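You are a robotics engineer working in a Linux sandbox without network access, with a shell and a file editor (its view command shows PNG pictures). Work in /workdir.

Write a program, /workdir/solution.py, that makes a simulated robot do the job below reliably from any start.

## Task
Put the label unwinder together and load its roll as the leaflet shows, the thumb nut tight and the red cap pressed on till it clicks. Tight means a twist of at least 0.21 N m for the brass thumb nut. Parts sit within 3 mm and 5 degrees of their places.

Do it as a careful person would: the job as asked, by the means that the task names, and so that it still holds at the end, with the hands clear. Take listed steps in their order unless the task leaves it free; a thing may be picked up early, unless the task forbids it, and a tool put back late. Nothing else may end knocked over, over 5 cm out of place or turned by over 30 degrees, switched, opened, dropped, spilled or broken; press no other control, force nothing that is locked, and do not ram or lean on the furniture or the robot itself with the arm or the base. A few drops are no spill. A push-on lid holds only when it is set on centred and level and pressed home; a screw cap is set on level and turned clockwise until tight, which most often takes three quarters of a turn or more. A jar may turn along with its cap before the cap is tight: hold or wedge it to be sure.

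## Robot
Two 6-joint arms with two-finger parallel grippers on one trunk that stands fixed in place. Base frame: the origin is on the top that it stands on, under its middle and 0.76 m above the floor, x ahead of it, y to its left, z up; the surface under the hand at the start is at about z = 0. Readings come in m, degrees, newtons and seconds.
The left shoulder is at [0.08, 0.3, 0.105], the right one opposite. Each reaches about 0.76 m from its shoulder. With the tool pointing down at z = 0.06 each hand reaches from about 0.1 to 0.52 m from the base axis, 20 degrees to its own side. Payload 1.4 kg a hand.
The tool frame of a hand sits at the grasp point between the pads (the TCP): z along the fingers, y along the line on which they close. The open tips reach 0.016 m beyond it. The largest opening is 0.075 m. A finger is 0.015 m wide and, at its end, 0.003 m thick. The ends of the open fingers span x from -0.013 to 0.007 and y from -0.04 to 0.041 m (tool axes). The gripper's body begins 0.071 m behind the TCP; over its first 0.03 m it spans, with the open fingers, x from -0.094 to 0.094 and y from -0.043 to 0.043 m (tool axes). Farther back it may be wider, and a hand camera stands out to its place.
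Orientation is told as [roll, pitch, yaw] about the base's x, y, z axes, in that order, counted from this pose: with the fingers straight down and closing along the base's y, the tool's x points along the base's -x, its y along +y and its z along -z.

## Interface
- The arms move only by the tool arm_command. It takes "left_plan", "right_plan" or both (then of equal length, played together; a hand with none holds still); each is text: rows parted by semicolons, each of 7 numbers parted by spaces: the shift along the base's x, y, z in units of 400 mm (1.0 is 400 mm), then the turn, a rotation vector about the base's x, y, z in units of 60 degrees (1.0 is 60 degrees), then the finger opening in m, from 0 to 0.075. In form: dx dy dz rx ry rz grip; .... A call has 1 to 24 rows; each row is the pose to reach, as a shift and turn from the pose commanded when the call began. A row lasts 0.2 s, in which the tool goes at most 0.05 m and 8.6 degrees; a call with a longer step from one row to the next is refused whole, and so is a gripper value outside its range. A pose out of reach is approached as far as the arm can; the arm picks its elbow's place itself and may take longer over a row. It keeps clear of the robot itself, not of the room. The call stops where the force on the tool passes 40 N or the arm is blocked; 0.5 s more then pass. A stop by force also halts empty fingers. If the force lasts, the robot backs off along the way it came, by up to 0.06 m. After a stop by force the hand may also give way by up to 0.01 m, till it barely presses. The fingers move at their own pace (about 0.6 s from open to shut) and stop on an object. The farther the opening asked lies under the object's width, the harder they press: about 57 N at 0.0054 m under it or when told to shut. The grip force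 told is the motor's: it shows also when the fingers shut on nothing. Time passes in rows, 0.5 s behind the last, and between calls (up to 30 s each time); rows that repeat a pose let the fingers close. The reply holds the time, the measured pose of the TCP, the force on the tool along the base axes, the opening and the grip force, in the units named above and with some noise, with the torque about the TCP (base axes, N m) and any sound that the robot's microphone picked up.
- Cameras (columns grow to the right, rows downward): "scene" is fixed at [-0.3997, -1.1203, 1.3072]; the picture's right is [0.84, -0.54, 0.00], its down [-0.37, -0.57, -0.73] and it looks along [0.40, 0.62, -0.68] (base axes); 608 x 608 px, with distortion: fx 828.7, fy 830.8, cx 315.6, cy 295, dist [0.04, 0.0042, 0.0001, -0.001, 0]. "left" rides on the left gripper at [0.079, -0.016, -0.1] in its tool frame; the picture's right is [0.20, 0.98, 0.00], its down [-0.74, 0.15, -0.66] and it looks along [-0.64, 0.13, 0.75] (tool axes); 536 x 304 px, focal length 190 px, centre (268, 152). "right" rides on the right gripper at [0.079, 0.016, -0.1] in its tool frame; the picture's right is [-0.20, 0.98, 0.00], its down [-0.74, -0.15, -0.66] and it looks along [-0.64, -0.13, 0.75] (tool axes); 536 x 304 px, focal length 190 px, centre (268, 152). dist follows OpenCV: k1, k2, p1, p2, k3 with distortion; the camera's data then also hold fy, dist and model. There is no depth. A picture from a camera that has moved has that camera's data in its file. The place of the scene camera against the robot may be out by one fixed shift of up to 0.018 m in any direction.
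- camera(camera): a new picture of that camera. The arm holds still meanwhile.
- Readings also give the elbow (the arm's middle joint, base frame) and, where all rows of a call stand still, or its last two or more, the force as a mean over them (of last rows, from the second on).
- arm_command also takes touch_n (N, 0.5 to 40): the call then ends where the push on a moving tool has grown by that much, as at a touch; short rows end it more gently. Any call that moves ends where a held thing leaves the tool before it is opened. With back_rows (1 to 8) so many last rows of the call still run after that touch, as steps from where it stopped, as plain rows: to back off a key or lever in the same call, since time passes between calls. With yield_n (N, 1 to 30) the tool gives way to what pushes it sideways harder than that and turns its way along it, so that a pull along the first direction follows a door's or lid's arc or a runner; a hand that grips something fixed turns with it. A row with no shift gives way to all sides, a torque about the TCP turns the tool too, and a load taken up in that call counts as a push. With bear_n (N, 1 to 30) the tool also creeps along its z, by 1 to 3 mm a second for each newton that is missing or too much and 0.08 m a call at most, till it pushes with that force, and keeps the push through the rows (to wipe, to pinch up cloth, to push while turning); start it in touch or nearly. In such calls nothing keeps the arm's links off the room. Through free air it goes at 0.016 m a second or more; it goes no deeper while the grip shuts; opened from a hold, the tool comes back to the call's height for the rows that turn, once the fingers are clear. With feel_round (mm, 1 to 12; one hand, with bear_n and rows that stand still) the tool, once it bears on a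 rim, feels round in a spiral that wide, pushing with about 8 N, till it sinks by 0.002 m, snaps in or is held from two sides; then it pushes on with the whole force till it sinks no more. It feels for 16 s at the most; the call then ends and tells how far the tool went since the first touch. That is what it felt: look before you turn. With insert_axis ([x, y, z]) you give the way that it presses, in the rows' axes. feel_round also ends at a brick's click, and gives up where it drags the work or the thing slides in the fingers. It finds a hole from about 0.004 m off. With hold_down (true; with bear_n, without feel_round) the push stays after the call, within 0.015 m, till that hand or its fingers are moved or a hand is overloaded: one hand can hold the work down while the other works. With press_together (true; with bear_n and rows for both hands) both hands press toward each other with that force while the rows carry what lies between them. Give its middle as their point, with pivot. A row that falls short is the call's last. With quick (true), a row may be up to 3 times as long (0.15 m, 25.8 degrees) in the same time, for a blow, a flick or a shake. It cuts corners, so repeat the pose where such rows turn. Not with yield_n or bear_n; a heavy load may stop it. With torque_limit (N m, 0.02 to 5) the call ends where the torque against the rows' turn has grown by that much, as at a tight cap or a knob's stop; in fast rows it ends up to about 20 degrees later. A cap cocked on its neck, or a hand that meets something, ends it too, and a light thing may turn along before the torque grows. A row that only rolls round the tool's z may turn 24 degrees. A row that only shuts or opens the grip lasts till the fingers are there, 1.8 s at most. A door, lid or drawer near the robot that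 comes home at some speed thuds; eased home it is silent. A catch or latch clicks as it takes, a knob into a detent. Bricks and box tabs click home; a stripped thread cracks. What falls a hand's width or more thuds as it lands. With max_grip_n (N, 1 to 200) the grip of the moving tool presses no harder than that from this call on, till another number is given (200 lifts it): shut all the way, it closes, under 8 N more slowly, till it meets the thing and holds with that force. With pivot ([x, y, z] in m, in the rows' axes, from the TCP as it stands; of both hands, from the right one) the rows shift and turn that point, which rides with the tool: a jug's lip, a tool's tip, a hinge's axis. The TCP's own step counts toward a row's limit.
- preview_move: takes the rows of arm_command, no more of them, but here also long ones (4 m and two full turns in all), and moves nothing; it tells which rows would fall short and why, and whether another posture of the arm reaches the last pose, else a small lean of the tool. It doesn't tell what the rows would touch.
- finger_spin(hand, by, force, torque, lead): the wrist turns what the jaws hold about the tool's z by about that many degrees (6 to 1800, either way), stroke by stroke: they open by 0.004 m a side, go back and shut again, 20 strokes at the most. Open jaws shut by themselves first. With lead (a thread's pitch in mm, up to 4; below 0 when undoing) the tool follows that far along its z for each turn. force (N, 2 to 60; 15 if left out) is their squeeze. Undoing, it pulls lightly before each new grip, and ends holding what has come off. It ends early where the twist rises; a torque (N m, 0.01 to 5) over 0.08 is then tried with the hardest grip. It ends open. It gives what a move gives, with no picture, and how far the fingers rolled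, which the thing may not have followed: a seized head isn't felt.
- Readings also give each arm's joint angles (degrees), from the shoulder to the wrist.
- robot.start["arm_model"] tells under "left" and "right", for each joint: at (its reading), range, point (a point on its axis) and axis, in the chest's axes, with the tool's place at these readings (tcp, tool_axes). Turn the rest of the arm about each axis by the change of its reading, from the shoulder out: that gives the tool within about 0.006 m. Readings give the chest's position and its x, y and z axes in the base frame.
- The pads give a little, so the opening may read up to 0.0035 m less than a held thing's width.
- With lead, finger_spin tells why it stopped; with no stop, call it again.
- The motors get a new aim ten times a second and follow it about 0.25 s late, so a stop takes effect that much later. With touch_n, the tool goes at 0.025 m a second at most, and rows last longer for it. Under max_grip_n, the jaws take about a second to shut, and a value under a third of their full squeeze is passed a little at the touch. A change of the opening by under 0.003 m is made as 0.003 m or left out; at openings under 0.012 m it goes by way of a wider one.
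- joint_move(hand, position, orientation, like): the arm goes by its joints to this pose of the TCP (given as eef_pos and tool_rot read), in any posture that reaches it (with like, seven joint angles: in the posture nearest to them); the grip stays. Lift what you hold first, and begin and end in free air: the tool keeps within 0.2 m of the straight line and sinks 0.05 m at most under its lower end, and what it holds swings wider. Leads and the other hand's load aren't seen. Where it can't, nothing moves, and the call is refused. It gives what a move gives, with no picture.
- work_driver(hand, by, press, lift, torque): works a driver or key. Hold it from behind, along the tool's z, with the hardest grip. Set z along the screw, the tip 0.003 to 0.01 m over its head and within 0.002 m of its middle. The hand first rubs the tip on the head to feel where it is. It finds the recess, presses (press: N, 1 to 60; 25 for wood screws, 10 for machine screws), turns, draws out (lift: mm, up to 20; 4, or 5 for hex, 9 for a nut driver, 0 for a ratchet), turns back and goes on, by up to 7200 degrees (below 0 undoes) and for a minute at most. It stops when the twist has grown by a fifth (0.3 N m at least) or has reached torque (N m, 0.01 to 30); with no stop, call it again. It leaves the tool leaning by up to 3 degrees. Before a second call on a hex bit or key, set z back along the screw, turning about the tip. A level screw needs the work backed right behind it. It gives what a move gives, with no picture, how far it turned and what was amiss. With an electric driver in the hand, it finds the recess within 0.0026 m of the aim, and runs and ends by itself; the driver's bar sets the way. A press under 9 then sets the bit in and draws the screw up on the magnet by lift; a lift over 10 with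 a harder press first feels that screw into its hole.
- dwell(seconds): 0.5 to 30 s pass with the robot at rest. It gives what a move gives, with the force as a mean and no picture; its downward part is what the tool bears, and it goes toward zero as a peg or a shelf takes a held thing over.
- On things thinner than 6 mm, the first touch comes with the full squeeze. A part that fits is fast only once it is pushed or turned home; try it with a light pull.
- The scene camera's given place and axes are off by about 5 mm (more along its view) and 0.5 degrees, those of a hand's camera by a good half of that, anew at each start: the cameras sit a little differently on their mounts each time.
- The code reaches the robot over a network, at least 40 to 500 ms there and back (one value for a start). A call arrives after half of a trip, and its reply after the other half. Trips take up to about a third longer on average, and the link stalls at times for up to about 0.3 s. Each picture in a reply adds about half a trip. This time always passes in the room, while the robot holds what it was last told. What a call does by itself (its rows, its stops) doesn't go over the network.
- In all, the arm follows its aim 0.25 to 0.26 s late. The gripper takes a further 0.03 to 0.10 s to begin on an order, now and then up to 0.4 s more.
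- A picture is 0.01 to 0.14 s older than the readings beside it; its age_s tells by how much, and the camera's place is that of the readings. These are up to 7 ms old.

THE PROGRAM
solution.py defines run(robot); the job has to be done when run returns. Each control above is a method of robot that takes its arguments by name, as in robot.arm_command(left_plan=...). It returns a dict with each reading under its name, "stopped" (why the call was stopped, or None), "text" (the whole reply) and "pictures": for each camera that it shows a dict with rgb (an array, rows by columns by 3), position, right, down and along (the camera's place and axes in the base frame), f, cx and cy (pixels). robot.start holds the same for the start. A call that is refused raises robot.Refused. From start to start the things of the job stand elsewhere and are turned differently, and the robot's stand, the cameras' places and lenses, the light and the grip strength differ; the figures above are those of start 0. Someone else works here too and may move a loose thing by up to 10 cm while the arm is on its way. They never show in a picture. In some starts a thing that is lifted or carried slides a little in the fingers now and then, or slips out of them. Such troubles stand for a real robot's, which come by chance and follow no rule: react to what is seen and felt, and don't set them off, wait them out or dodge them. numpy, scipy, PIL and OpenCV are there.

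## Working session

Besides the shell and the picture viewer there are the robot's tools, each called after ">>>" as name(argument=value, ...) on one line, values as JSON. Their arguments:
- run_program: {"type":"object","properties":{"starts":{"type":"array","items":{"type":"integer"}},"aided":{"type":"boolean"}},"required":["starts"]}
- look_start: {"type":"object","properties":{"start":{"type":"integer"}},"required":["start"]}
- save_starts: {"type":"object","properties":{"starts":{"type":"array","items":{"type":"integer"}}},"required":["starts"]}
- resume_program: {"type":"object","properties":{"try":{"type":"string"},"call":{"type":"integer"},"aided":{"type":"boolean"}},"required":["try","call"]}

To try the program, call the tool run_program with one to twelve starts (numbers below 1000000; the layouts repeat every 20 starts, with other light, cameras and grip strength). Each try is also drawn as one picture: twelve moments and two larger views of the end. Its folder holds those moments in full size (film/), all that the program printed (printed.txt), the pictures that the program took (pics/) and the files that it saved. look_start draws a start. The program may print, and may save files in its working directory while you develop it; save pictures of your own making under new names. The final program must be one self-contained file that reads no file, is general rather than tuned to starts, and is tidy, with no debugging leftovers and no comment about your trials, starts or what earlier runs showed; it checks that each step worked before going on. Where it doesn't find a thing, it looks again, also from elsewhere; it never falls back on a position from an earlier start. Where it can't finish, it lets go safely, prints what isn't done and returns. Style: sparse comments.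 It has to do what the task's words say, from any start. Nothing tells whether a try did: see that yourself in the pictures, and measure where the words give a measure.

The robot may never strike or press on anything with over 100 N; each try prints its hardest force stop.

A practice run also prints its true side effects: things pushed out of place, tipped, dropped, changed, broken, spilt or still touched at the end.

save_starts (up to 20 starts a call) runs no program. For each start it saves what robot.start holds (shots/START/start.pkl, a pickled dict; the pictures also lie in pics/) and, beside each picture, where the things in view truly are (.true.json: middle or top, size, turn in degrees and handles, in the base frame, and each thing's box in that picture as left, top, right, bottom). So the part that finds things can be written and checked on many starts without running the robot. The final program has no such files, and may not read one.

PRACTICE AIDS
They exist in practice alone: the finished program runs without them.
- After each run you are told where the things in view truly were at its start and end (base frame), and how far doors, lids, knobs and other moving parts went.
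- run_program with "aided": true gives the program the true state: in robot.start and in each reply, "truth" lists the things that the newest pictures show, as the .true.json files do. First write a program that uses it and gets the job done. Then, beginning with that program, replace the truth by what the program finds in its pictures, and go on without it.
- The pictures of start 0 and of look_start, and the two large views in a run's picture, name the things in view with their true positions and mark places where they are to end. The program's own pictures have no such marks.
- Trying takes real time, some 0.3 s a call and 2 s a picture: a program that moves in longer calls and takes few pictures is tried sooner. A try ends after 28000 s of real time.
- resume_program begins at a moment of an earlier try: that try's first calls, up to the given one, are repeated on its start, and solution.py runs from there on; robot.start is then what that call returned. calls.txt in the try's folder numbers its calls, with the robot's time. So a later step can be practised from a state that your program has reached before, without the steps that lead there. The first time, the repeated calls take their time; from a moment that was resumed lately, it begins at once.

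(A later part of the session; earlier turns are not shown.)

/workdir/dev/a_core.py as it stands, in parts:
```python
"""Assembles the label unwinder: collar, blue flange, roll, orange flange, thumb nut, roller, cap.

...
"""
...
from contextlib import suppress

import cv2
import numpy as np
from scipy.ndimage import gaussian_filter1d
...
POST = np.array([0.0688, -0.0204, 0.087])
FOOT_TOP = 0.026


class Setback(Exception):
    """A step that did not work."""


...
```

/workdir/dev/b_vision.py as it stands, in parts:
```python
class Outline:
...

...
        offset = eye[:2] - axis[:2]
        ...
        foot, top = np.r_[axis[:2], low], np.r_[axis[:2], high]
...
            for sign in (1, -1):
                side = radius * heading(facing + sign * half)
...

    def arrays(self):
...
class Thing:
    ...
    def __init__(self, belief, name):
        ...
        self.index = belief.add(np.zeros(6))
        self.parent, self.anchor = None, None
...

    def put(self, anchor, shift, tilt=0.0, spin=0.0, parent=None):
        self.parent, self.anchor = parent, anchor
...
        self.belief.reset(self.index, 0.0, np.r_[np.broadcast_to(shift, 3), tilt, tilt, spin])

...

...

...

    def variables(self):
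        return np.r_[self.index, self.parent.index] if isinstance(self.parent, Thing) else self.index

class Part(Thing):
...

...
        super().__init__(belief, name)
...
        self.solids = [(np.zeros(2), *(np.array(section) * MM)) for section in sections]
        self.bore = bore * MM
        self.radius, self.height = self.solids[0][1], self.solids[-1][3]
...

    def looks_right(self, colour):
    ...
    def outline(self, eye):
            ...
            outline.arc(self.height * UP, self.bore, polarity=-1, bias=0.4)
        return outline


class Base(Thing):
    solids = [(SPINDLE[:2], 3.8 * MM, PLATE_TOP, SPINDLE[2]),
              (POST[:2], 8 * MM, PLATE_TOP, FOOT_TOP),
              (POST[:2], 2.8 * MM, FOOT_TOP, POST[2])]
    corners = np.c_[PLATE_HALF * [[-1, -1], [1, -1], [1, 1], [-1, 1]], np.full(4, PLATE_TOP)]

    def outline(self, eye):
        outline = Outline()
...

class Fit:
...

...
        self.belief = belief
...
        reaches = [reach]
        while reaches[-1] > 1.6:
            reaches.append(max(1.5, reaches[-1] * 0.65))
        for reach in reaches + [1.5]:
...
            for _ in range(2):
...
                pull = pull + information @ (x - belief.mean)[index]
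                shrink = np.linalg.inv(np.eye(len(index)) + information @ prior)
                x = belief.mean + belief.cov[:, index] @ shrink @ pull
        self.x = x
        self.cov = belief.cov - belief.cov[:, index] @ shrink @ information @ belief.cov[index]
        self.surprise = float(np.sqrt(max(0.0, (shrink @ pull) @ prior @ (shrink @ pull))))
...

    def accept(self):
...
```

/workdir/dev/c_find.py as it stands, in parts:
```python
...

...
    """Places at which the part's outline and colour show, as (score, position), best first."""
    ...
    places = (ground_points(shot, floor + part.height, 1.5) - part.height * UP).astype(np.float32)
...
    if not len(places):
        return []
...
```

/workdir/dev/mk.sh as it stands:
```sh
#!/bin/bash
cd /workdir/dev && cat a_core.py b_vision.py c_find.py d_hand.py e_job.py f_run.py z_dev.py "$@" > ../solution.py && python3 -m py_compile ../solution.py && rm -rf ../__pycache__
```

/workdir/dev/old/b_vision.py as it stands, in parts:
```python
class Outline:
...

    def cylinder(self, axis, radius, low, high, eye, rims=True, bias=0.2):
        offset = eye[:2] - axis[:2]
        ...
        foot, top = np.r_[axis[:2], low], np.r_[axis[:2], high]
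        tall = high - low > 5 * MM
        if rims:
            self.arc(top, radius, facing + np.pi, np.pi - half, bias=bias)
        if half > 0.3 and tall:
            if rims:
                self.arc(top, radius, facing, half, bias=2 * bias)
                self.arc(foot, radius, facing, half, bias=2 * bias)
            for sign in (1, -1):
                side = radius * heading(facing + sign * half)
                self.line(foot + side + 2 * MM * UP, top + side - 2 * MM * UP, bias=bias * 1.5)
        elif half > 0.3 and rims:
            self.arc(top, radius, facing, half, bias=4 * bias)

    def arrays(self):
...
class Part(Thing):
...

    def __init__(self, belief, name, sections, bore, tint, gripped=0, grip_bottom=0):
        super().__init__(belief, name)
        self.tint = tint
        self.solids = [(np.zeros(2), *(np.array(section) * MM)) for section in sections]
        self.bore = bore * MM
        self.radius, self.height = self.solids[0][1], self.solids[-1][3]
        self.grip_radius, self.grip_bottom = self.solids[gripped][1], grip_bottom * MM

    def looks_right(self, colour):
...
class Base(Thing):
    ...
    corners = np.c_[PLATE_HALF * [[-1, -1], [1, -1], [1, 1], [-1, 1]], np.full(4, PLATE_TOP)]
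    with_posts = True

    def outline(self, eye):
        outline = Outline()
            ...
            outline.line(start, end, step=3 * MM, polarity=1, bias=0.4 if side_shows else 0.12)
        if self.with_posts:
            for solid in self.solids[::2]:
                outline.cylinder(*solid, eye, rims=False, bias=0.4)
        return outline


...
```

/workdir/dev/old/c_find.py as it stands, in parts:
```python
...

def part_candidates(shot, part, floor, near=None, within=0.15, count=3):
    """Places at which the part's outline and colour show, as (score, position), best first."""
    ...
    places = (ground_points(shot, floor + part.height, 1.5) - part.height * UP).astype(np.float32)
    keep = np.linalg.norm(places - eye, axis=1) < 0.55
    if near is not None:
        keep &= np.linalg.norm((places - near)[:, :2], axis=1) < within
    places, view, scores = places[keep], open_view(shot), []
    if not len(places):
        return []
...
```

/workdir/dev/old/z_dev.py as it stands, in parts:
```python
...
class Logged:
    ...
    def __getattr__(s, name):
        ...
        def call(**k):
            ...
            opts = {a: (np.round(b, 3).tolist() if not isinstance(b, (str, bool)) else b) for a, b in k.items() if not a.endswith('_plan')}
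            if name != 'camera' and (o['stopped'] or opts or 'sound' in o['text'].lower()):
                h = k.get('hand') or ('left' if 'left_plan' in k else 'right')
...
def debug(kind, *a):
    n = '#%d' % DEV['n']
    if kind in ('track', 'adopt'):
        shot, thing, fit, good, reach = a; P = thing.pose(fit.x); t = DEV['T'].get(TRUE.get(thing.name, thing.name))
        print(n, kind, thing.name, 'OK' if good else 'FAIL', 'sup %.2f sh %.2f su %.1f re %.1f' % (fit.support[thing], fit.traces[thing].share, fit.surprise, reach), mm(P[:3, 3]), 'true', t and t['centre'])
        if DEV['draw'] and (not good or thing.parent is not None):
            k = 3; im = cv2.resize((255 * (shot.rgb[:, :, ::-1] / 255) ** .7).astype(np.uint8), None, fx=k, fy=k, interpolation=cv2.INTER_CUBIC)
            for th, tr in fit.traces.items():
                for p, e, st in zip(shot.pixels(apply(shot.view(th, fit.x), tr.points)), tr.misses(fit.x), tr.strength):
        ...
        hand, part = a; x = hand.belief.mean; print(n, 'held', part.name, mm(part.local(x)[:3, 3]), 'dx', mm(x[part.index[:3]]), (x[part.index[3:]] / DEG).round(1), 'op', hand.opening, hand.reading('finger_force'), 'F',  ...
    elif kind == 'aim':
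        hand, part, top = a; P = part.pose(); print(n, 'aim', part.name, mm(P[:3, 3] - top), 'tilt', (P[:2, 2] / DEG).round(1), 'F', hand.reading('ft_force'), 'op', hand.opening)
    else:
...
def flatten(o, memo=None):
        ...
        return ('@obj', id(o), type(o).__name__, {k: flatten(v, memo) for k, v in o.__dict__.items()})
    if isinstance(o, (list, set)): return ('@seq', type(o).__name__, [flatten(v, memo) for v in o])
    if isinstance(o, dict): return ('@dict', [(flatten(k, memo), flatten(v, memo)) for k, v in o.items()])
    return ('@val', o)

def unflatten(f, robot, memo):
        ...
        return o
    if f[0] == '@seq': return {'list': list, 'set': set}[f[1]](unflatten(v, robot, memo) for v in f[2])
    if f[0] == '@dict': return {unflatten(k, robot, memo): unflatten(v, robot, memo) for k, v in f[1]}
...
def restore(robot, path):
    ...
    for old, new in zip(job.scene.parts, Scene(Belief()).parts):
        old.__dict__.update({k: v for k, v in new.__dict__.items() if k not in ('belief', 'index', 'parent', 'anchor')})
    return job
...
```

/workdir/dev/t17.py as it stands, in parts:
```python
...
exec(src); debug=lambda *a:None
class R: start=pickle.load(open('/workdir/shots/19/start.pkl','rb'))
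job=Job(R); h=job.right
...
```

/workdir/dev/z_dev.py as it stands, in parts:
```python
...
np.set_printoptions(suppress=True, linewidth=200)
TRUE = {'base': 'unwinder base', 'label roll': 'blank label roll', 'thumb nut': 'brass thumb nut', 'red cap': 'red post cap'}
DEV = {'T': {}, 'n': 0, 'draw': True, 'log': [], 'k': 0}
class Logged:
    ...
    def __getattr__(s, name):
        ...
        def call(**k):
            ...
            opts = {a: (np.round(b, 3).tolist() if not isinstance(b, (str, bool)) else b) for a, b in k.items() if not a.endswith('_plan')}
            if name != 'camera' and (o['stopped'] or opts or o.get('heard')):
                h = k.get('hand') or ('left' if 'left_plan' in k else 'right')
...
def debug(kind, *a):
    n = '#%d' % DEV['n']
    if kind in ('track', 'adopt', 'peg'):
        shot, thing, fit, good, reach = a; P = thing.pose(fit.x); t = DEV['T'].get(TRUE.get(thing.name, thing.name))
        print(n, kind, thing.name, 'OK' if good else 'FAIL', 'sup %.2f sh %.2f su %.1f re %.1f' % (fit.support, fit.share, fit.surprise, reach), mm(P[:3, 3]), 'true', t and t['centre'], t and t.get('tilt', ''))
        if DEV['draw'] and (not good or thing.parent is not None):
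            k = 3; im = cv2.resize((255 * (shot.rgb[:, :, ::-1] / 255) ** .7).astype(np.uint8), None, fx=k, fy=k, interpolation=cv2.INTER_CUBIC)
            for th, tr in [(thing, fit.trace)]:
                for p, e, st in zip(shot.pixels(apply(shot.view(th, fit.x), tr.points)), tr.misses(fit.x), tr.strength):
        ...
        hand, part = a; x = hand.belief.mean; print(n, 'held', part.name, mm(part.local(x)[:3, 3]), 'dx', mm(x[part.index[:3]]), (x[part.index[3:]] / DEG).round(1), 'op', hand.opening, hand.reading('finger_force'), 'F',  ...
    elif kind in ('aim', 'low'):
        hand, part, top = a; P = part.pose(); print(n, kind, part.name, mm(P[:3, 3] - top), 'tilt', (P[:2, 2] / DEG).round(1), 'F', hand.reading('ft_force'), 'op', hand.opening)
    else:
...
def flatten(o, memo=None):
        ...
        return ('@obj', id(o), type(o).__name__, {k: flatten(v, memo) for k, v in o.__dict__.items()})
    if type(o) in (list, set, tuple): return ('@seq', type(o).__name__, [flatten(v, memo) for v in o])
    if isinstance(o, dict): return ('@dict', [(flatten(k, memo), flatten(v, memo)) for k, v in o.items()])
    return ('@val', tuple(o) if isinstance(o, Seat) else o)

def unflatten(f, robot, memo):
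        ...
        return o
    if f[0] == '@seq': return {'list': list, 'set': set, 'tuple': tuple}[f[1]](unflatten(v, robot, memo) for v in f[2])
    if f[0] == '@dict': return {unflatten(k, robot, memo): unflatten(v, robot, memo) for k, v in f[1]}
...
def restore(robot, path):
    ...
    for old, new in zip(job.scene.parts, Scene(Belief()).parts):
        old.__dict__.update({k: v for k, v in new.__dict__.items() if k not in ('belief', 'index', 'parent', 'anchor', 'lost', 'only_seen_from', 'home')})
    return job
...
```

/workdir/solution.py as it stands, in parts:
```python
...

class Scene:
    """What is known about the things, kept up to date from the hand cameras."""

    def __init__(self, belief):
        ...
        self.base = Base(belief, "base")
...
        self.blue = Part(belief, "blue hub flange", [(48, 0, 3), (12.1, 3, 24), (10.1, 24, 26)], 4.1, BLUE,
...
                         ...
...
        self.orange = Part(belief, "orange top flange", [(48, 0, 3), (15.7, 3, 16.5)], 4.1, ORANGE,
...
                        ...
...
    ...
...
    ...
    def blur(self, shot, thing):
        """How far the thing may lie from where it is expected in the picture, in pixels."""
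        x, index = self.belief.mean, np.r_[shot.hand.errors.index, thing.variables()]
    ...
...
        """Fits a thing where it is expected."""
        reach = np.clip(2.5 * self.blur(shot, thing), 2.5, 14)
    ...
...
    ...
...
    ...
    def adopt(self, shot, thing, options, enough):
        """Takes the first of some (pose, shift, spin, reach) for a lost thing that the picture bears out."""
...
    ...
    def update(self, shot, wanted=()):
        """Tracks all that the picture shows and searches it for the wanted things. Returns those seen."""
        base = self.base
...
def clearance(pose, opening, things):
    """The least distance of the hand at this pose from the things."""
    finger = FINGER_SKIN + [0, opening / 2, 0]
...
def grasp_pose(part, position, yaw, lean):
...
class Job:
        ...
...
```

```bash
cd /workdir/dev && mkdir -p old && cp a_core.py b_vision.py c_find.py d_hand.py e_job.py f_run.py z_dev.py old/ && python3 - <<'EOF'
import re
def sub(path, a, b):
    s=open(path).read(); assert s.count(a)==1,(path,a,s.count(a)); open(path,'w').write(s.replace(a,b))

sub('a_core.py','import cv2\nimport numpy as np','from collections import namedtuple\n\nimport cv2\nimport numpy as np')
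sub('a_core.py','FOOT_TOP = 0.026\n','FOOT_TOP = 0.026\n\n\nclass Setback(Exception):\n    """A step that did not work."""\n')
sub('b_vision.py','''        self.parent, self.anchor = None, None

    def put(self, anchor, shift, tilt=0.0, spin=0.0, parent=None):
        self.parent, self.anchor = parent, anchor
''','''        self.parent, self.anchor = None, None
        self.lost, self.only_seen_from = True, None

    def put(self, anchor, shift, tilt=0.0, spin=0.0, parent=None):
        self.parent, self.anchor = parent, anchor
        self.lost, self.only_seen_from = False, None
''')
sub('b_vision.py','''    def variables(self):
''','''    def position(self):
        return self.pose()[:3, 3]

    def confirmed(self):
        return not self.lost and self.only_seen_from is None

    def variables(self):
''')
sub('b_vision.py','''    def __init__(self, belief, name, sections, bore, tint, gripped=0, grip_bottom=0):
        super().__init__(belief, name)
        self.tint = tint
''','''    def __init__(self, belief, name, sections, bore, tint, seat, gripped=0, grip_bottom=0):
        super().__init__(belief, name)
        self.tint, self.seat, self.home = tint, seat, None
''')
sub('b_vision.py','''        self.grip_radius, self.grip_bottom = self.solids[gripped][1], grip_bottom * MM
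''','''        self.width, self.grip_bottom = 2 * self.solids[gripped][1], grip_bottom * MM
''')
sub('b_vision.py','''    with_posts = True

''','''
''')
sub('b_vision.py','''        if self.with_posts:
            for solid in self.solids[::2]:
                outline.cylinder(*solid, eye, rims=False, bias=0.4)
        return outline
''','''        return outline

    def at(self, peg, height):
        return apply(self.pose(), np.r_[peg[:2], height])

    def distance(self, points):
        """How far the points lie outside the plate."""
        outside = np.abs(apply(inverse(self.pose()), points)[..., :2]) - PLATE_HALF
        return np.linalg.norm(np.maximum(outside, 0), axis=-1)
''')
sub('b_vision.py','''    def cylinder(self, axis, radius, low, high, eye, rims=True, bias=0.2):''','''    def cylinder(self, axis, radius, low, high, eye):''')
sub('b_vision.py','''        tall = high - low > 5 * MM
        if rims:
            self.arc(top, radius, facing + np.pi, np.pi - half, bias=bias)
        if half > 0.3 and tall:
            if rims:
                self.arc(top, radius, facing, half, bias=2 * bias)
                self.arc(foot, radius, facing, half, bias=2 * bias)
            for sign in (1, -1):
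                side = radius * heading(facing + sign * half)
                self.line(foot + side + 2 * MM * UP, top + side - 2 * MM * UP, bias=bias * 1.5)
        elif half > 0.3 and rims:
            self.arc(top, radius, facing, half, bias=4 * bias)
''','''        self.arc(top, radius, facing + np.pi, np.pi - half)
        if half > 0.3 and high - low > 5 * MM:
            self.arc(top, radius, facing, half, bias=0.4)
            self.arc(foot, radius, facing, half, bias=0.4)
            for sign in (1, -1):
                side = radius * heading(facing + sign * half)
                self.line(foot + side + 2 * MM * UP, top + side - 2 * MM * UP, bias=0.3)
        elif half > 0.3:
            self.arc(top, radius, facing, half, bias=0.8)
''')
# one thing per fit
s=open('b_vision.py').read()
i=s.index('class Fit:')
s=s[:i]+'''class Fit:
    """The update of the belief that fits a thing's outline to a picture."""

    def __init__(self, belief, shot, thing, others, reach, guess=None):
        self.belief = belief
        index = np.r_[shot.hand.errors.index, thing.variables()]
        prior, x = belief.cov[np.ix_(index, index)], belief.mean if guess is None else guess
        reaches = [reach]
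        while reaches[-1] > 1.6:
            reaches.append(max(1.5, reaches[-1] * 0.65))
        for reach in reaches + [1.5]:
            self.trace = Trace(shot, thing, others, x, reach)
            for _ in range(2):
                information, pull = self.trace.normal_equations(x, index, reach)
                pull = pull + information @ (x - belief.mean)[index]
                shrink = np.linalg.inv(np.eye(len(index)) + information @ prior)
                x = belief.mean + belief.cov[:, index] @ shrink @ pull
        self.x = x
        self.cov = belief.cov - belief.cov[:, index] @ shrink @ information @ belief.cov[index]
        self.surprise = float(np.sqrt(max(0.0, (shrink @ pull) @ prior @ (shrink @ pull))))
        self.support, self.share = self.trace.support(x), self.trace.share

    def accept(self):
        self.belief.mean, self.belief.cov = self.x.copy(), (self.cov + self.cov.T) / 2
'''
open('b_vision.py','w').write(s)
sub('c_find.py','def part_candidates(shot, part, floor, near=None, within=0.15, count=3):','def part_candidates(shot, part, floor, count=3):')
sub('c_find.py','''    keep = np.linalg.norm(places - eye, axis=1) < 0.55
    if near is not None:
        keep &= np.linalg.norm((places - near)[:, :2], axis=1) < within
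    places, view, scores = places[keep], open_view(shot), []
''','''    places, view, scores = places[np.linalg.norm(places - eye, axis=1) < 0.55], open_view(shot), []
''')
EOF
cat >> c_find.py <<'EOF'


def busyness(shot, spots, radius):
    """How many edges show on the top round each of the spots; 1 where it cannot be seen."""
    disc = np.array([[x, y, 0] for x in np.linspace(-1, 1, 31) for y in np.linspace(-1, 1, 31) if np.hypot(x, y) <= 1])
    pixels = shot.pixels(apply(inverse(shot.camera(shot.hand.errors.belief.mean)), spots[:, None] + disc * radius))
    edges = np.linalg.norm(shot.sample(pixels, edge_tensor(shot)), axis=-1) > 0.6
    shows = shot.sample(pixels, open_view(shot)) > 0.5
    return np.where(shows.mean(axis=1) > 0.6, (edges & shows).sum(axis=1) / (shows.sum(axis=1) + 1), 1.0)
EOF
cat > d_hand.py <<'EOF'


def between(start, end, share):
    turn = rotvec(end[:3, :3] @ start[:3, :3].T)
    return frame(start[:3, 3] + share * (end[:3, 3] - start[:3, 3]), rot(share * turn) @ start[:3, :3])


def gap(start, end):
    """The distance and the angle between two poses."""
    return np.linalg.norm(end[:3, 3] - start[:3, 3]), np.linalg.norm(rotvec(end[:3, :3] @ start[:3, :3].T))


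def level_gap(first, second):
    return np.linalg.norm((first - second)[..., :2], axis=-1)


def raised(pose, height):
    return frame(UP * height) @ pose


class Hand:
    """One arm. Poses given to it are true poses; it works out the readings that go with them."""

    OPEN = 0.075
    TRAVEL_HEIGHT = 0.175

    def __init__(self, robot, belief, side):
        self.robot, self.belief, self.side = robot, belief, side
        self.chain, self.errors = Chain(robot.start, side), ArmErrors(belief, side)
        self.grip, self.held, self.sounds = self.OPEN, None, ""
        self.rest = self.aloft(0.18, -50 * DEG if side == "right" else 0.0)
        self.note(robot.start)

    def reading(self, name):
        return np.array(self.reply[f"{self.side}_{name}"], float)

    def note(self, reply):
        """Takes in a reply. Returns why the call was stopped, or None."""
        self.reply = reply
        self.angles, self.opening = self.reading("joint angles")[JOINTS] * DEG, float(self.reading("opening"))
        axes = Rotation.from_euler("xyz", self.reading("tool_rot"), degrees=True).as_matrix() @ tool_axes(0)
        self.posture = Posture(self.chain, self.angles, frame(self.reading("eef_pos"), axes))
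        self.errors.moved_to(self.angles)
        self.sounds += f" {reply.get('heard') or ''}"
        if self.held and self.opening < self.held.width - 6 * MM:
            part, self.held = self.held, None
            part.put(frame(part.position() * [1, 1, 0]), 0.0)
            part.lost = True
            raise Setback(f"the {part.name} slipped out of the fingers")
        return reply.get("stopped")

    def shoot(self):
        shot = Shot(self.robot.camera(camera=self.side)["pictures"][self.side], self)
        self.posture = shot.posture
        return shot

    def pose(self, x=None):
        return self.errors.tool(self.posture, self.belief.mean if x is None else x)

    def reading_for(self, goal):
        read = goal @ inverse(self.pose()) @ self.posture.read
        distance, angle = gap(self.posture.read, read)
        if distance > 0.01 or angle > 2 * DEG:
            for _ in range(2):
                posture = Posture(self.chain, self.chain.solve(read, 0.0)[0], read)
                read = goal @ inverse(self.errors.tool(posture, self.belief.mean)) @ read
        return read

    def reaches(self, goal, margin=4 * DEG):
        return self.chain.solve(self.reading_for(goal), margin)[1]

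    def command(self, reads, **options):
        now = self.posture.read
        rows = [np.r_[(read[:3, 3] - now[:3, 3]) / 0.4, rotvec(read[:3, :3] @ now[:3, :3].T) / (60 * DEG), self.grip]
                for read in reads]
        plan = "; ".join(" ".join(f"{value:.5f}" for value in row) for row in rows)
        return self.note(self.robot.arm_command(**{f"{self.side}_plan": plan}, **options))

    def follow(self, goals, step=0.035, **options):
        """Goes through the poses in straight lines. Returns why it was stopped, or None."""
        corners, stopped = [self.reading_for(goal) for goal in goals], None
        while corners and not stopped:
            rows, last = [], self.posture.read
            while corners and len(rows) < 24:
                distance, angle = gap(last, corners[0])
                count = max(1, int(np.ceil(max(distance / step, angle / (8 * DEG)))))
                new = [between(last, corners[0], (i + 1) / count) for i in range(count)]
                if len(rows) + count <= 24:
                    last = corners.pop(0)
                rows = (rows + new)[:24]
            stopped = self.command(rows, **options)
        return stopped

    def go(self, goal, tolerance=2 * MM, **options):
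        for _ in range(3):
            if self.follow([goal], **options):
                raise Setback(f"the {self.side} arm was stopped")
            distance, angle = gap(self.pose(), goal)
            if distance < tolerance and angle < 0.7 * DEG:
                break

    def rise(self, height, step=0.02):
        return self.follow([raised(self.pose(), height)], step)

    def sink(self, depth):
        """Goes straight down. The soft arm falls behind where it meets something; then it returns False."""
        start, asked = self.pose()[2, 3], 0.0
        while start - self.pose()[2, 3] < depth - 0.7 * MM:
            sunk = start - self.pose()[2, 3]
            step = np.clip(depth - sunk, 1.5 * MM, 10 * MM)
            if asked - sunk > 6 * MM or self.rise(-step, 4 * MM):
                return False
            asked += step
        return True

    def press(self, force, rows, **options):
        down = (self.posture.read @ inverse(self.pose()))[:3, :3] @ -UP
        self.command([self.posture.read] * rows, bear_n=force, insert_axis=[float(v) for v in down], **options)

    def set_grip(self, opening, **options):
        self.grip = float(np.clip(opening, 0, self.OPEN))
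        self.command([self.posture.read] * 4, **options)

    def twist(self):
        """The mean torque against a clockwise turn of the tool."""
        self.note(self.robot.dwell(seconds=1.0))
        return -self.reading("wrist_torque") @ self.posture.read[:3, 2]

    def polar_pose(self, radius, bearing, height, lean, swivel=0.0):
        return frame(self.chain.root + radius * heading(bearing) + height * UP, tool_axes(bearing + swivel, lean))

    def aloft(self, radius, bearing):
        radius = np.clip(radius, 0.17, 0.46)
        return self.polar_pose(radius, bearing, self.TRAVEL_HEIGHT, np.interp(radius, [0.2, 0.46], [9, 26]) * DEG)

    def vantage(self, radius, bearing, least_lean=0.0, swivel=0.0):
        """A pose to look down from, clear of all that stands on the top."""
        radius, height = np.clip(radius, 0.12, 0.36), self.TRAVEL_HEIGHT if self.held else 0.145
        poses = (self.polar_pose(radius, bearing, height, least_lean + more * DEG, swivel) for more in range(0, 30, 4))
        return next(filter(self.reaches, poses), self.aloft(radius, bearing))

    def route(self, goal):
        """Up, in towards the shoulder, round and out again."""
        start, high = self.pose(), 0.16 if self.held else 0.135
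        (radius, bearing), (end_radius, end_bearing) = (self.chain.polar(pose[:3, 3]) for pose in (start, goal))
        if min(start[2, 3], goal[2, 3]) > high and gap(start, goal)[0] < 0.12:
            return [goal]
        path = [self.aloft(radius, bearing)] if start[2, 3] < 0.16 else []
        turn = end_bearing - bearing
        if abs(turn) > 20 * DEG:
            inner = min(max(radius, end_radius), 0.27)
            path += [self.aloft(inner, b) for b in np.linspace(bearing, end_bearing, int(abs(turn) / 0.4) + 2)]
        if goal[2, 3] < high:
            path.append(self.aloft(end_radius, end_bearing))
        return path + [goal]

    def travel(self, goal):
        stopped = self.follow(self.route(goal))
        if stopped:
            raise Setback(f"the {self.side} arm was stopped on its way: {stopped}")
        distance, angle = gap(self.pose(), goal)
        if distance > 5 * MM or angle > 1.5 * DEG:
            self.follow([goal])
EOF
cat > e_job.py <<'EOF'


GREY = [(-0.3, 0.3), (-0.35, 0.4)]
BLUE = [(-1.5, -0.05), (0.25, 1.5)]
ORANGE = [(0.25, 1.5), (-2, -0.15)]
BRASS = [(0, 0.55), (-2, -0.25)]
RED = [(0.45, 3), (-0.4, 0.4)]

# Heights of a part's underside: at the rim it has to get over, where it is let go, and where it belongs.
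Seat = namedtuple("Seat", "peg rim release rest")


class Scene:
    """What is known about the things, kept up to date from the hand cameras."""

    def __init__(self, belief):
        self.belief = belief
        self.base = Base(belief, "base")
        self.collar = Part(belief, "brake collar", [(16.7, 0, 12)], 4.1, GREY,
                           Seat(SPINDLE, 0.107, 0.022, PLATE_TOP))
        self.blue = Part(belief, "blue hub flange", [(48, 0, 3), (12.1, 3, 24), (10.1, 24, 26)], 4.1, BLUE,
                         Seat(SPINDLE, 0.107, 0.028, 0.026), gripped=1, grip_bottom=3)
        self.roll = Part(belief, "label roll", [(29.1, 0, 42)], 12.6, GREY,
                         Seat(SPINDLE, 0.052, 0.031, 0.029))
        self.orange = Part(belief, "orange top flange", [(48, 0, 3), (15.7, 3, 16.5)], 4.1, ORANGE,
                           Seat(SPINDLE, 0.107, 0.073, 0.071), gripped=1, grip_bottom=3)
        self.nut = Part(belief, "thumb nut", [(14.1, 5, 16)], 3.9, BRASS,
                        Seat(SPINDLE, 0.107, 0.097, 0.088), grip_bottom=0.5)
        self.roller = Part(belief, "guide roller", [(10.9, 0, 50)], 3, GREY,
                           Seat(POST, 0.087, 0.028, FOOT_TOP))
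        self.cap = Part(belief, "red cap", [(8.9, 0, 13), (6.1, 13, 16)], 0, RED,
                        Seat(POST, 0.087, 0.082, 0.078))
        self.parts = [self.collar, self.blue, self.roll, self.orange, self.nut, self.roller, self.cap]
        self.flanges = [self.blue, self.orange]
        self.small_parts = [self.roll, self.roller, self.collar, self.nut, self.cap]

    def known(self):
        return [thing for thing in [self.base] + self.parts
                if not thing.lost and not (thing.parent is self.base and self.base.lost)]

    def missing_beside(self, thing):
        """The lost parts that are kept in one tray with the thing."""
        return [part for tray in (self.flanges, self.small_parts) if thing in tray for part in tray
                if part.lost or part is thing]

    def fit(self, shot, thing, reach, guess=None):
        return Fit(self.belief, shot, thing, self.known(), reach, guess)

    def blur(self, shot, thing):
        """How far the thing may lie from where it is expected in the picture, in pixels."""
        x, index = self.belief.mean, np.r_[shot.hand.errors.index, thing.variables()]
        probes = np.vstack([thing.outline(UP).arrays()[0][::15], np.zeros(3)])
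        expected = shot.pixels(apply(shot.view(thing, x), probes))
        inside = (np.abs(expected - shot.centre) < shot.centre).all(axis=1)
        values, vectors = np.linalg.eigh(self.belief.cov[np.ix_(index, index)])
        spread = np.zeros(len(probes))
        for value, vector in zip(values, vectors.T):
            nudged = x.copy()
            nudged[index] += vector * np.sqrt(max(value, 0)) / 10
            spread += np.sum((shot.pixels(apply(shot.view(thing, nudged), probes)) - expected) ** 2, axis=1) * 100
        return np.sqrt(np.median(spread[inside])) if inside.any() else 0.0

    def in_view(self, shot, thing, share, distance):
        x = self.belief.mean
        return (np.linalg.norm(shot.view(thing, x)[:3, 3]) < distance
                and Trace(shot, thing, self.known(), x, 1.5).share > share)

    def coloured_right(self, shot, part, x):
        points = apply(shot.view(part, x), face_ring(part))
        seen = shot.clear(points, x)
        return seen.sum() < 2 or part.looks_right(np.median(shot.sample(shot.pixels(points[None, seen]))[0], axis=0))

    def track(self, shot, thing):
        """Fits a thing where it is expected."""
        reach = np.clip(2.5 * self.blur(shot, thing), 2.5, 14)
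        fit = self.fit(shot, thing, reach)
        good = fit.support > 0.85 if thing is self.base else fit.support > 0.6 and self.coloured_right(shot, thing, fit.x)
        good = good and fit.surprise < 5
        debug('track', shot, thing, fit, good, reach)
        if good:
            fit.accept()
            eye = shot.camera(fit.x)[:3, 3]
            if thing.only_seen_from is not None and np.linalg.norm(eye - thing.only_seen_from) > 0.025:
                thing.only_seen_from = None
        elif fit.support < 0.35 and fit.share > 0.6:
            thing.lost = True
        return good

    def track_held(self, shot, part):
        """Fits a held part, which may have slid or turned between the pads."""
        best = steady = self.fit(shot, part, max(2.5, 2.5 * self.blur(shot, part)))
        if steady.support < 0.8:
            saved = self.belief.cov.copy()
            self.belief.loosen(part.index, np.array([3 * MM, 0.2 * MM, 4 * MM, 0.3 * DEG, 5 * DEG, 0]))
            for slide, turn in [(slide, turn) for slide in (0, -5 * MM) for turn in (0, 9 * DEG, -9 * DEG)]:
                guess = self.belief.mean.copy()
                guess[part.index] += [-turn * part.height / 2, 0, slide, 0, turn, 0]
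                fit = self.fit(shot, part, 5, guess)
                if fit.support > max(best.support, steady.support + 0.1):
                    best = fit
            self.belief.cov = saved
        debug('track', shot, part, best, best.support > 0.5, 0 if best is steady else 99)
        if best.support > 0.5:
            best.accept()
        return best.support > 0.5

    def height_on_peg(self, shot, part):
        """Fits a part on its peg at whichever height it shows best. Returns that height, or None."""
        def fit_at(height):
            self.mount(part, height)
            return self.fit(shot, part, 2)

        def support_at(height):
            self.mount(part, height)
            return Trace(shot, part, self.known(), self.belief.mean, 1.5).support(self.belief.mean)

        heights = np.arange(part.seat.rest + 0.5 * MM, part.seat.peg[2] + 2 * MM, MM)
        likely = peaks(np.array([support_at(height) for height in heights]), heights[:, None], 1.5 * MM, 3)
        fit = fit_at(max(heights[[0] + likely], key=lambda height: fit_at(height).support))
        good = fit.support > 0.55 and self.coloured_right(shot, part, fit.x)
        debug('peg', shot, part, fit, good, 2)
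        if good:
            return part.local(fit.x)[2, 3]
        return None

    def mount(self, part, height):
        part.put(frame(np.r_[part.seat.peg[:2], height]), np.array([0.5, 0.5, 0.8]) * MM, parent=self.base)

    def adopt(self, shot, thing, options, enough):
        """Takes the first of some (pose, shift, spin, reach) for a lost thing that the picture bears out."""
        saved = self.belief.mean.copy(), self.belief.cov.copy(), dict(vars(thing))
        for pose, shift, spin, reach in options:
            thing.put(pose, shift, 0.0, spin)
            fit = self.fit(shot, thing, reach)
            debug('adopt', shot, thing, fit, enough(fit), reach)
            if enough(fit) and fit.surprise < 5:
                fit.accept()
                thing.only_seen_from = shot.camera(fit.x)[:3, 3]
                return True
        self.belief.mean, self.belief.cov = saved[:2]
        vars(thing).update(saved[2])
        return False

    def detect_base(self, shot):
        base, wide = self.base, ([0.04, 0.04, 0], 10 * DEG)
        options = [(pose, *wide, 12) for pose in plate_candidates(shot)]
        if not self.adopt(shot, base, options, lambda fit: fit.support > 0.92 and fit.share > 0.6):
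            return False
        poses, scores = [base.pose() @ frame(axes=rot(UP * turn)) for turn in (0, np.pi)], []
        for pose in poses:
            base.put(pose, 0.0)
            x, mounted = self.belief.mean, [part for part in self.parts if part.parent is base]
            scores.append(posts_show(shot, pose)
                          + sum(Trace(shot, part, self.known(), x, 1.5).support(x) for part in mounted))
        debug('posts', scores)
        base.lost = True
        return abs(scores[1] - scores[0]) > 0.12 and self.adopt(
            shot, base, [(poses[np.argmax(scores)], *wide, 2)], lambda fit: fit.support > 0.85)

    def detect_part(self, shot, part):
        eye, options = shot.camera(self.belief.mean)[:3, 3], []
        others = [other for other in self.known() if other is not part and other.parent is not shot.hand]
        for score, place in part_candidates(shot, part, TRAY_FLOOR):
            taken = False
            for other in others:
                face, local_eye = apply(inverse(other.pose()), [place + part.height * UP, eye])
                taken |= any(behind_cylinder(face[None], local_eye, *solid)[0] for solid in other.solids)
            debug('cand', part.name, score, place, taken)
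            if score > 0.42 and not taken:
                options.append((frame(place), [0.04, 0.04, 2.5 * MM], 0.0, 3))
        return self.adopt(shot, part, options, lambda fit: fit.support > 0.68)

    def update(self, shot, wanted=()):
        """Tracks all that the picture shows and searches it for the wanted things. Returns those seen."""
        base = self.base
        seen = [thing for thing in self.known() if thing.parent is None
                and self.in_view(shot, thing, *((0.2, 0.42) if thing is base else (0.4, 0.38)))
                and self.track(shot, thing)]
        return seen + [thing for thing in wanted if thing not in seen
                       and (self.detect_base(shot) if thing is base else self.detect_part(shot, thing))]
EOF
cat > f_run.py <<'EOF'


GRIP_POINT = np.array([-1, 0, 8]) * MM
BODY = np.array([[x, y, -71] for x in np.linspace(-94, 94, 20) for y in np.linspace(-60, 60, 13)]) * MM
FINGER_SKIN = np.array([a + share * (b - a) for a in FINGER for b in FINGER for share in (0, 0.25, 0.5)])
LEANS = np.arange(0, 26, 5) * DEG
CARRY_GRIP_N = 30
TIGHT_NM = 0.32


def clearance(pose, opening, things):
    """The least distance of the hand at this pose from the things."""
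    finger = FINGER_SKIN + [0, opening / 2, 0]
    points, least = apply(pose, np.vstack([BODY, finger, finger * [1, -1, 1]])), np.inf
    for thing in things:
        local = apply(inverse(thing.pose()), points)
        for axis, radius, _, high in thing.solids:
            sideways = np.linalg.norm(local[:, :2] - axis, axis=1) - radius
            least = min(least, np.maximum(sideways, local[:, 2] - high).min())
    return least


def grasp_pose(part, position, yaw, lean):
    """The tool's pose when it holds the part upright with its underside at the position."""
    lowest = part.grip_bottom + 2.5 * MM + 8 * MM * np.cos(lean) + 6 * MM * np.sin(lean)
    axes = tool_axes(yaw, lean)
    return frame(position + max(lowest, part.height - 12 * MM) * UP - axes @ GRIP_POINT, axes)


def wide(part):
    return min(part.width + 0.022, Hand.OPEN)


class Job:
    def __init__(self, robot):
        self.robot, self.belief = robot, Belief()
        self.right, self.left = (Hand(robot, self.belief, side) for side in ("right", "left"))
        self.scene = Scene(self.belief)
        self.studied, self.done = [], []
        self.attempt = 0

    def other(self, hand):
        return self.left if hand is self.right else self.right

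    def park(self, hand):
        if gap(hand.pose(), hand.rest)[0] > 0.03:
            hand.travel(hand.rest)

    def travel(self, hand, goal):
        self.park(self.other(hand))
        hand.travel(goal)

    def look(self, hand, *wanted):
        return self.scene.update(hand.shoot(), wanted)

    # Finding things

    def viewpoints(self, hand, position):
        radius, bearing = hand.chain.polar(position)
        for back, aside, swivel in [(0.09, 0, 0), (0.06, 0.04, -25), (0.06, -0.04, 25), (0.14, 0, 0)]:
            pose = hand.vantage(radius - back, bearing + aside / radius, swivel=swivel * DEG)
            if gap(pose, hand.pose())[0] > 0.03:
                yield pose

    def search_poses(self, hand, thing):
        """Round the thing's last place, then where it is usually kept, then all over."""
        if thing.anchor is not None:
            yield from self.viewpoints(hand, thing.position())
        bearings = (-60, -35, -10, 15, 45, 70) if hand is self.right else (0, -25, -50, -75)
        usual = -20 if thing is not self.scene.base else 45 if hand is self.right else -60
        for radius, lean in [(0.17, 6), (0.12, -4), (0.28, 8)]:
            for bearing in sorted(bearings, key=lambda bearing: abs(bearing - usual)):
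                yield hand.vantage(radius, bearing * DEG, lean * DEG)

    def sight(self, hand, thing):
        """Sees the thing where it was seen before from another place, searching for it if need be."""
        poses = self.search_poses(hand, thing)
        if not hand.held:
            hand.grip = Hand.OPEN
        for _ in range(30):
            pose = next(poses if thing.lost else self.viewpoints(hand, thing.position()), None)
            if pose is None:
                break
            self.travel(hand, pose)
            if thing not in self.look(hand, *(self.scene.missing_beside(thing) or [thing])):
                thing.lost = True
            elif thing.confirmed():
                return True
        return False

    def locate(self, hand, thing):
        if not (self.sight(hand, thing) or self.sight(self.other(hand), thing)):
            raise Setback(f"the {thing.name} was not found")

    def study(self, hand, thing, height):
        """Looks at a thing from several sides, which calibrates the arm around it."""
        if (hand, thing) in self.studied:
            return
        for back, swivel, lean in [(0.01, 0, 12), (0, 50, 8), (0, -50, 8), (0.09, 0, 27), (0.03, 0, 5)]:
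            radius, bearing = hand.chain.polar(thing.position())
            poses = (hand.polar_pose(max(radius - back - closer, 0.13), bearing, height, lean * DEG, swivel * DEG)
                     for closer in np.arange(0, 0.3, 0.02))
            pose = next(filter(hand.reaches, poses), None)
            if pose is not None:
                self.travel(hand, pose)
                if thing not in self.look(hand):
                    self.locate(hand, thing)
        self.studied.append((hand, thing))

    def survey(self, tray):
        """Finds the base and the parts in a tray, all of which a hand has to keep clear of."""
        scene, hand = self.scene, self.left if tray is self.scene.flanges else self.right
        if not scene.base.confirmed():
            self.locate(self.right, scene.base)
        self.study(self.right, scene.base, 0.15)
        for part in tray:
            if part.home is None:
                if not part.confirmed():
                    self.locate(hand, part)
                part.home = part.position()
        if hand is self.left and not any(studier is hand for studier, _ in self.studied):
            self.study(hand, scene.blue, 0.11)

    # Planning

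    def yaws(self, hand, part, position, lean, rises):
        """The yaws at which the hand can hold the part there and at these heights above, the roomiest first."""
        bearing, rated = hand.chain.polar(position)[1], []
        others = [thing for thing in self.scene.known() if thing is not part and thing.parent is not hand]
        beside = [thing for thing in others if level_gap(thing.position(), position) > 5 * MM]
        for swivel in np.array([0, 20, -20, 40, -40, 60, -60, 80, -80]) * DEG:
            pose = grasp_pose(part, position, bearing + swivel, lean)
            room = clearance(pose, wide(part), beside)
            if room > 3 * MM:
                rated.append((abs(swivel) * 0.003 - min(room, 0.012), bearing + swivel, pose))
        for _, yaw, pose in sorted(rated, key=lambda option: option[0]):
            if all(hand.reaches(raised(pose, rise)) for rise in rises):
                yield yaw

    def pick_yaws(self, hand, part, lean):
        return self.yaws(hand, part, part.position(), lean, (0, 0.06))

    def seat_yaws(self, hand, part, lean):
        seat = part.seat
        rises = (0, seat.peg[2] + 0.015 - seat.release)
        return self.yaws(hand, part, self.scene.base.at(seat.peg, seat.release), lean, rises)

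    def choose(self, yaws, purpose):
        """The best of the yaws, or a later one if that has been tried in vain."""
        yaws = list(yaws)[:3]
        if not yaws:
            raise Setback(f"no hand pose {purpose}")
        return yaws[self.attempt // 2 % len(yaws)]

    @staticmethod
    def least_lean(*needs):
        return next((lean for lean in LEANS if all(next(need(lean), None) is not None for need in needs)), None)

    def hands_for(self, position):
        """The hands that can work there clear of the other one, the nearer first."""
        hands = [hand for hand in (self.right, self.left) if level_gap(self.other(hand).rest[:3, 3], position) > 0.19]
        return sorted(hands, key=lambda hand: hand.chain.polar(position)[0])

    def plan(self, part):
        """The hand and the lean with which the part can be both picked up and fitted, or None."""
        for hand in self.hands_for(part.position()):
            lean = self.least_lean(lambda lean: self.pick_yaws(hand, part, lean),
                                   lambda lean: self.seat_yaws(hand, part, lean))
            if lean is not None and (lean < 21 * DEG or hand is self.right):
                return hand, lean
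        return None

    def free_spots(self, hand, part):
        """Places on the bare top between the arms, the plainest first."""
        scene = self.scene
        spots = np.array([[x, y, 0] for x in np.arange(0.16, 0.33, 0.02) for y in np.arange(-0.12, 0.11, 0.02)])
        free = scene.base.distance(spots) > part.radius + 0.03
        for other in scene.parts:
            if other.home is not None:
                free &= level_gap(spots, other.home) > part.radius + 0.11
            if other is not part and other.parent is None and not other.lost:
                free &= level_gap(spots, other.position()) > part.radius + other.radius + 0.03
        spots = spots[free]
        if not len(spots):
            return spots
        self.travel(hand, next(self.viewpoints(hand, spots.mean(axis=0))))
        cost = busyness(hand.shoot(), spots, part.radius + 0.015) + 0.3 * level_gap(spots, spots.mean(axis=0))
        debug('spots', len(spots), spots[cost.argmin()], float(cost.min()))
        return spots[np.argsort(cost)]

    # Handling

    def grasp(self, hand, part, lean):
        yaw = self.choose(self.pick_yaws(hand, part, lean), f"to take the {part.name}")
        hand.grip = wide(part)
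        self.travel(hand, raised(grasp_pose(part, part.position(), yaw, lean), 0.06))
        for rise in (0.025, 0.0):
            seen = self.look(hand)
            if part.lost or (rise and part.parent is None and part not in seen):
                raise Setback(f"the {part.name} is not where it was")
            hand.go(raised(grasp_pose(part, part.position(), yaw, lean), rise), step=0.01)
        self.look(hand)
        debug('grasp', hand, part, grasp_pose(part, part.position(), yaw, lean))
        hand.set_grip(0, max_grip_n=CARRY_GRIP_N)
        if abs(hand.opening + 1 * MM - part.width) > 3 * MM:
            raise Setback(f"the fingers did not close on the {part.name}")
        local = inverse(hand.pose()) @ part.pose()
        upright = unit(local[:3, 2] * [1, 0, 1])
        axes = np.c_[np.cross([0, 1, 0], upright), [0, 1, 0], upright]
        part.put(frame(local[:3, 3] * [1, 0, 1], axes), np.array([1.5, 0.5, 1.5]) * MM, 0.6 * DEG, parent=hand)
        hand.held = part
        self.scene.track_held(hand.shoot(), part)
        debug('held', hand, part)

    def pick(self, hand, part, lean):
        self.grasp(hand, part, lean)
        if hand.rise(0.06, 0.012):
            raise Setback(f"the {part.name} could not be lifted")
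        self.scene.track_held(hand.shoot(), part)
        debug('held', hand, part)

    def holding(self, hand, position, yaw):
        """The tool's pose that has the held part upright at the position."""
        return frame(position, rot(UP * yaw)) @ inverse(hand.held.local(self.belief.mean))

    def lean_of(self, hand):
        upright = hand.held.local(self.belief.mean)[:3, 2]
        return np.arctan2(-upright[0], -upright[2])

    def let_go(self, hand):
        part, hand.held = hand.held, None
        hand.set_grip(wide(part))

    def back_off(self, hand):
        """Lets go of what is not carried and goes straight up, clear of spindle and post."""
        if not hand.held and hand.grip == 0:
            hand.set_grip(hand.opening + 0.02)
        missing = (0.165 if hand.held else 0.145) - hand.pose()[2, 3]
        if missing > 5 * MM:
            hand.rise(missing)

    def set_down(self, hand, spot):
        part = hand.held
        yaw = self.choose(self.yaws(hand, part, spot, self.lean_of(hand), (0, 0.06)), f"to set the {part.name} down")
        self.travel(hand, self.holding(hand, spot + 0.06 * UP, yaw))
        self.scene.track_held(hand.shoot(), part)
        hand.go(self.holding(hand, spot + 0.015 * UP, yaw))
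        hand.sink(0.017)
        spot = part.position() * [1, 1, 0] + spot[2] * UP
        self.let_go(hand)
        part.put(frame(spot), np.array([4, 4, 2]) * MM)
        self.back_off(hand)

    def relay(self, part):
        """Sets the part down where a hand that reaches its seat can take it."""
        hand = self.hands_for(part.position())[0]
        for spot in self.free_spots(hand, part):
            lean = self.least_lean(lambda lean: self.pick_yaws(hand, part, lean),
                                   lambda lean: self.yaws(hand, part, spot, lean, (0, 0.06)))
            if lean is not None:
                self.pick(hand, part, lean)
                self.set_down(hand, spot)
                return
        raise Setback(f"no hand can bring the {part.name} to its place")

    def fetch(self, part):
        scene = self.scene
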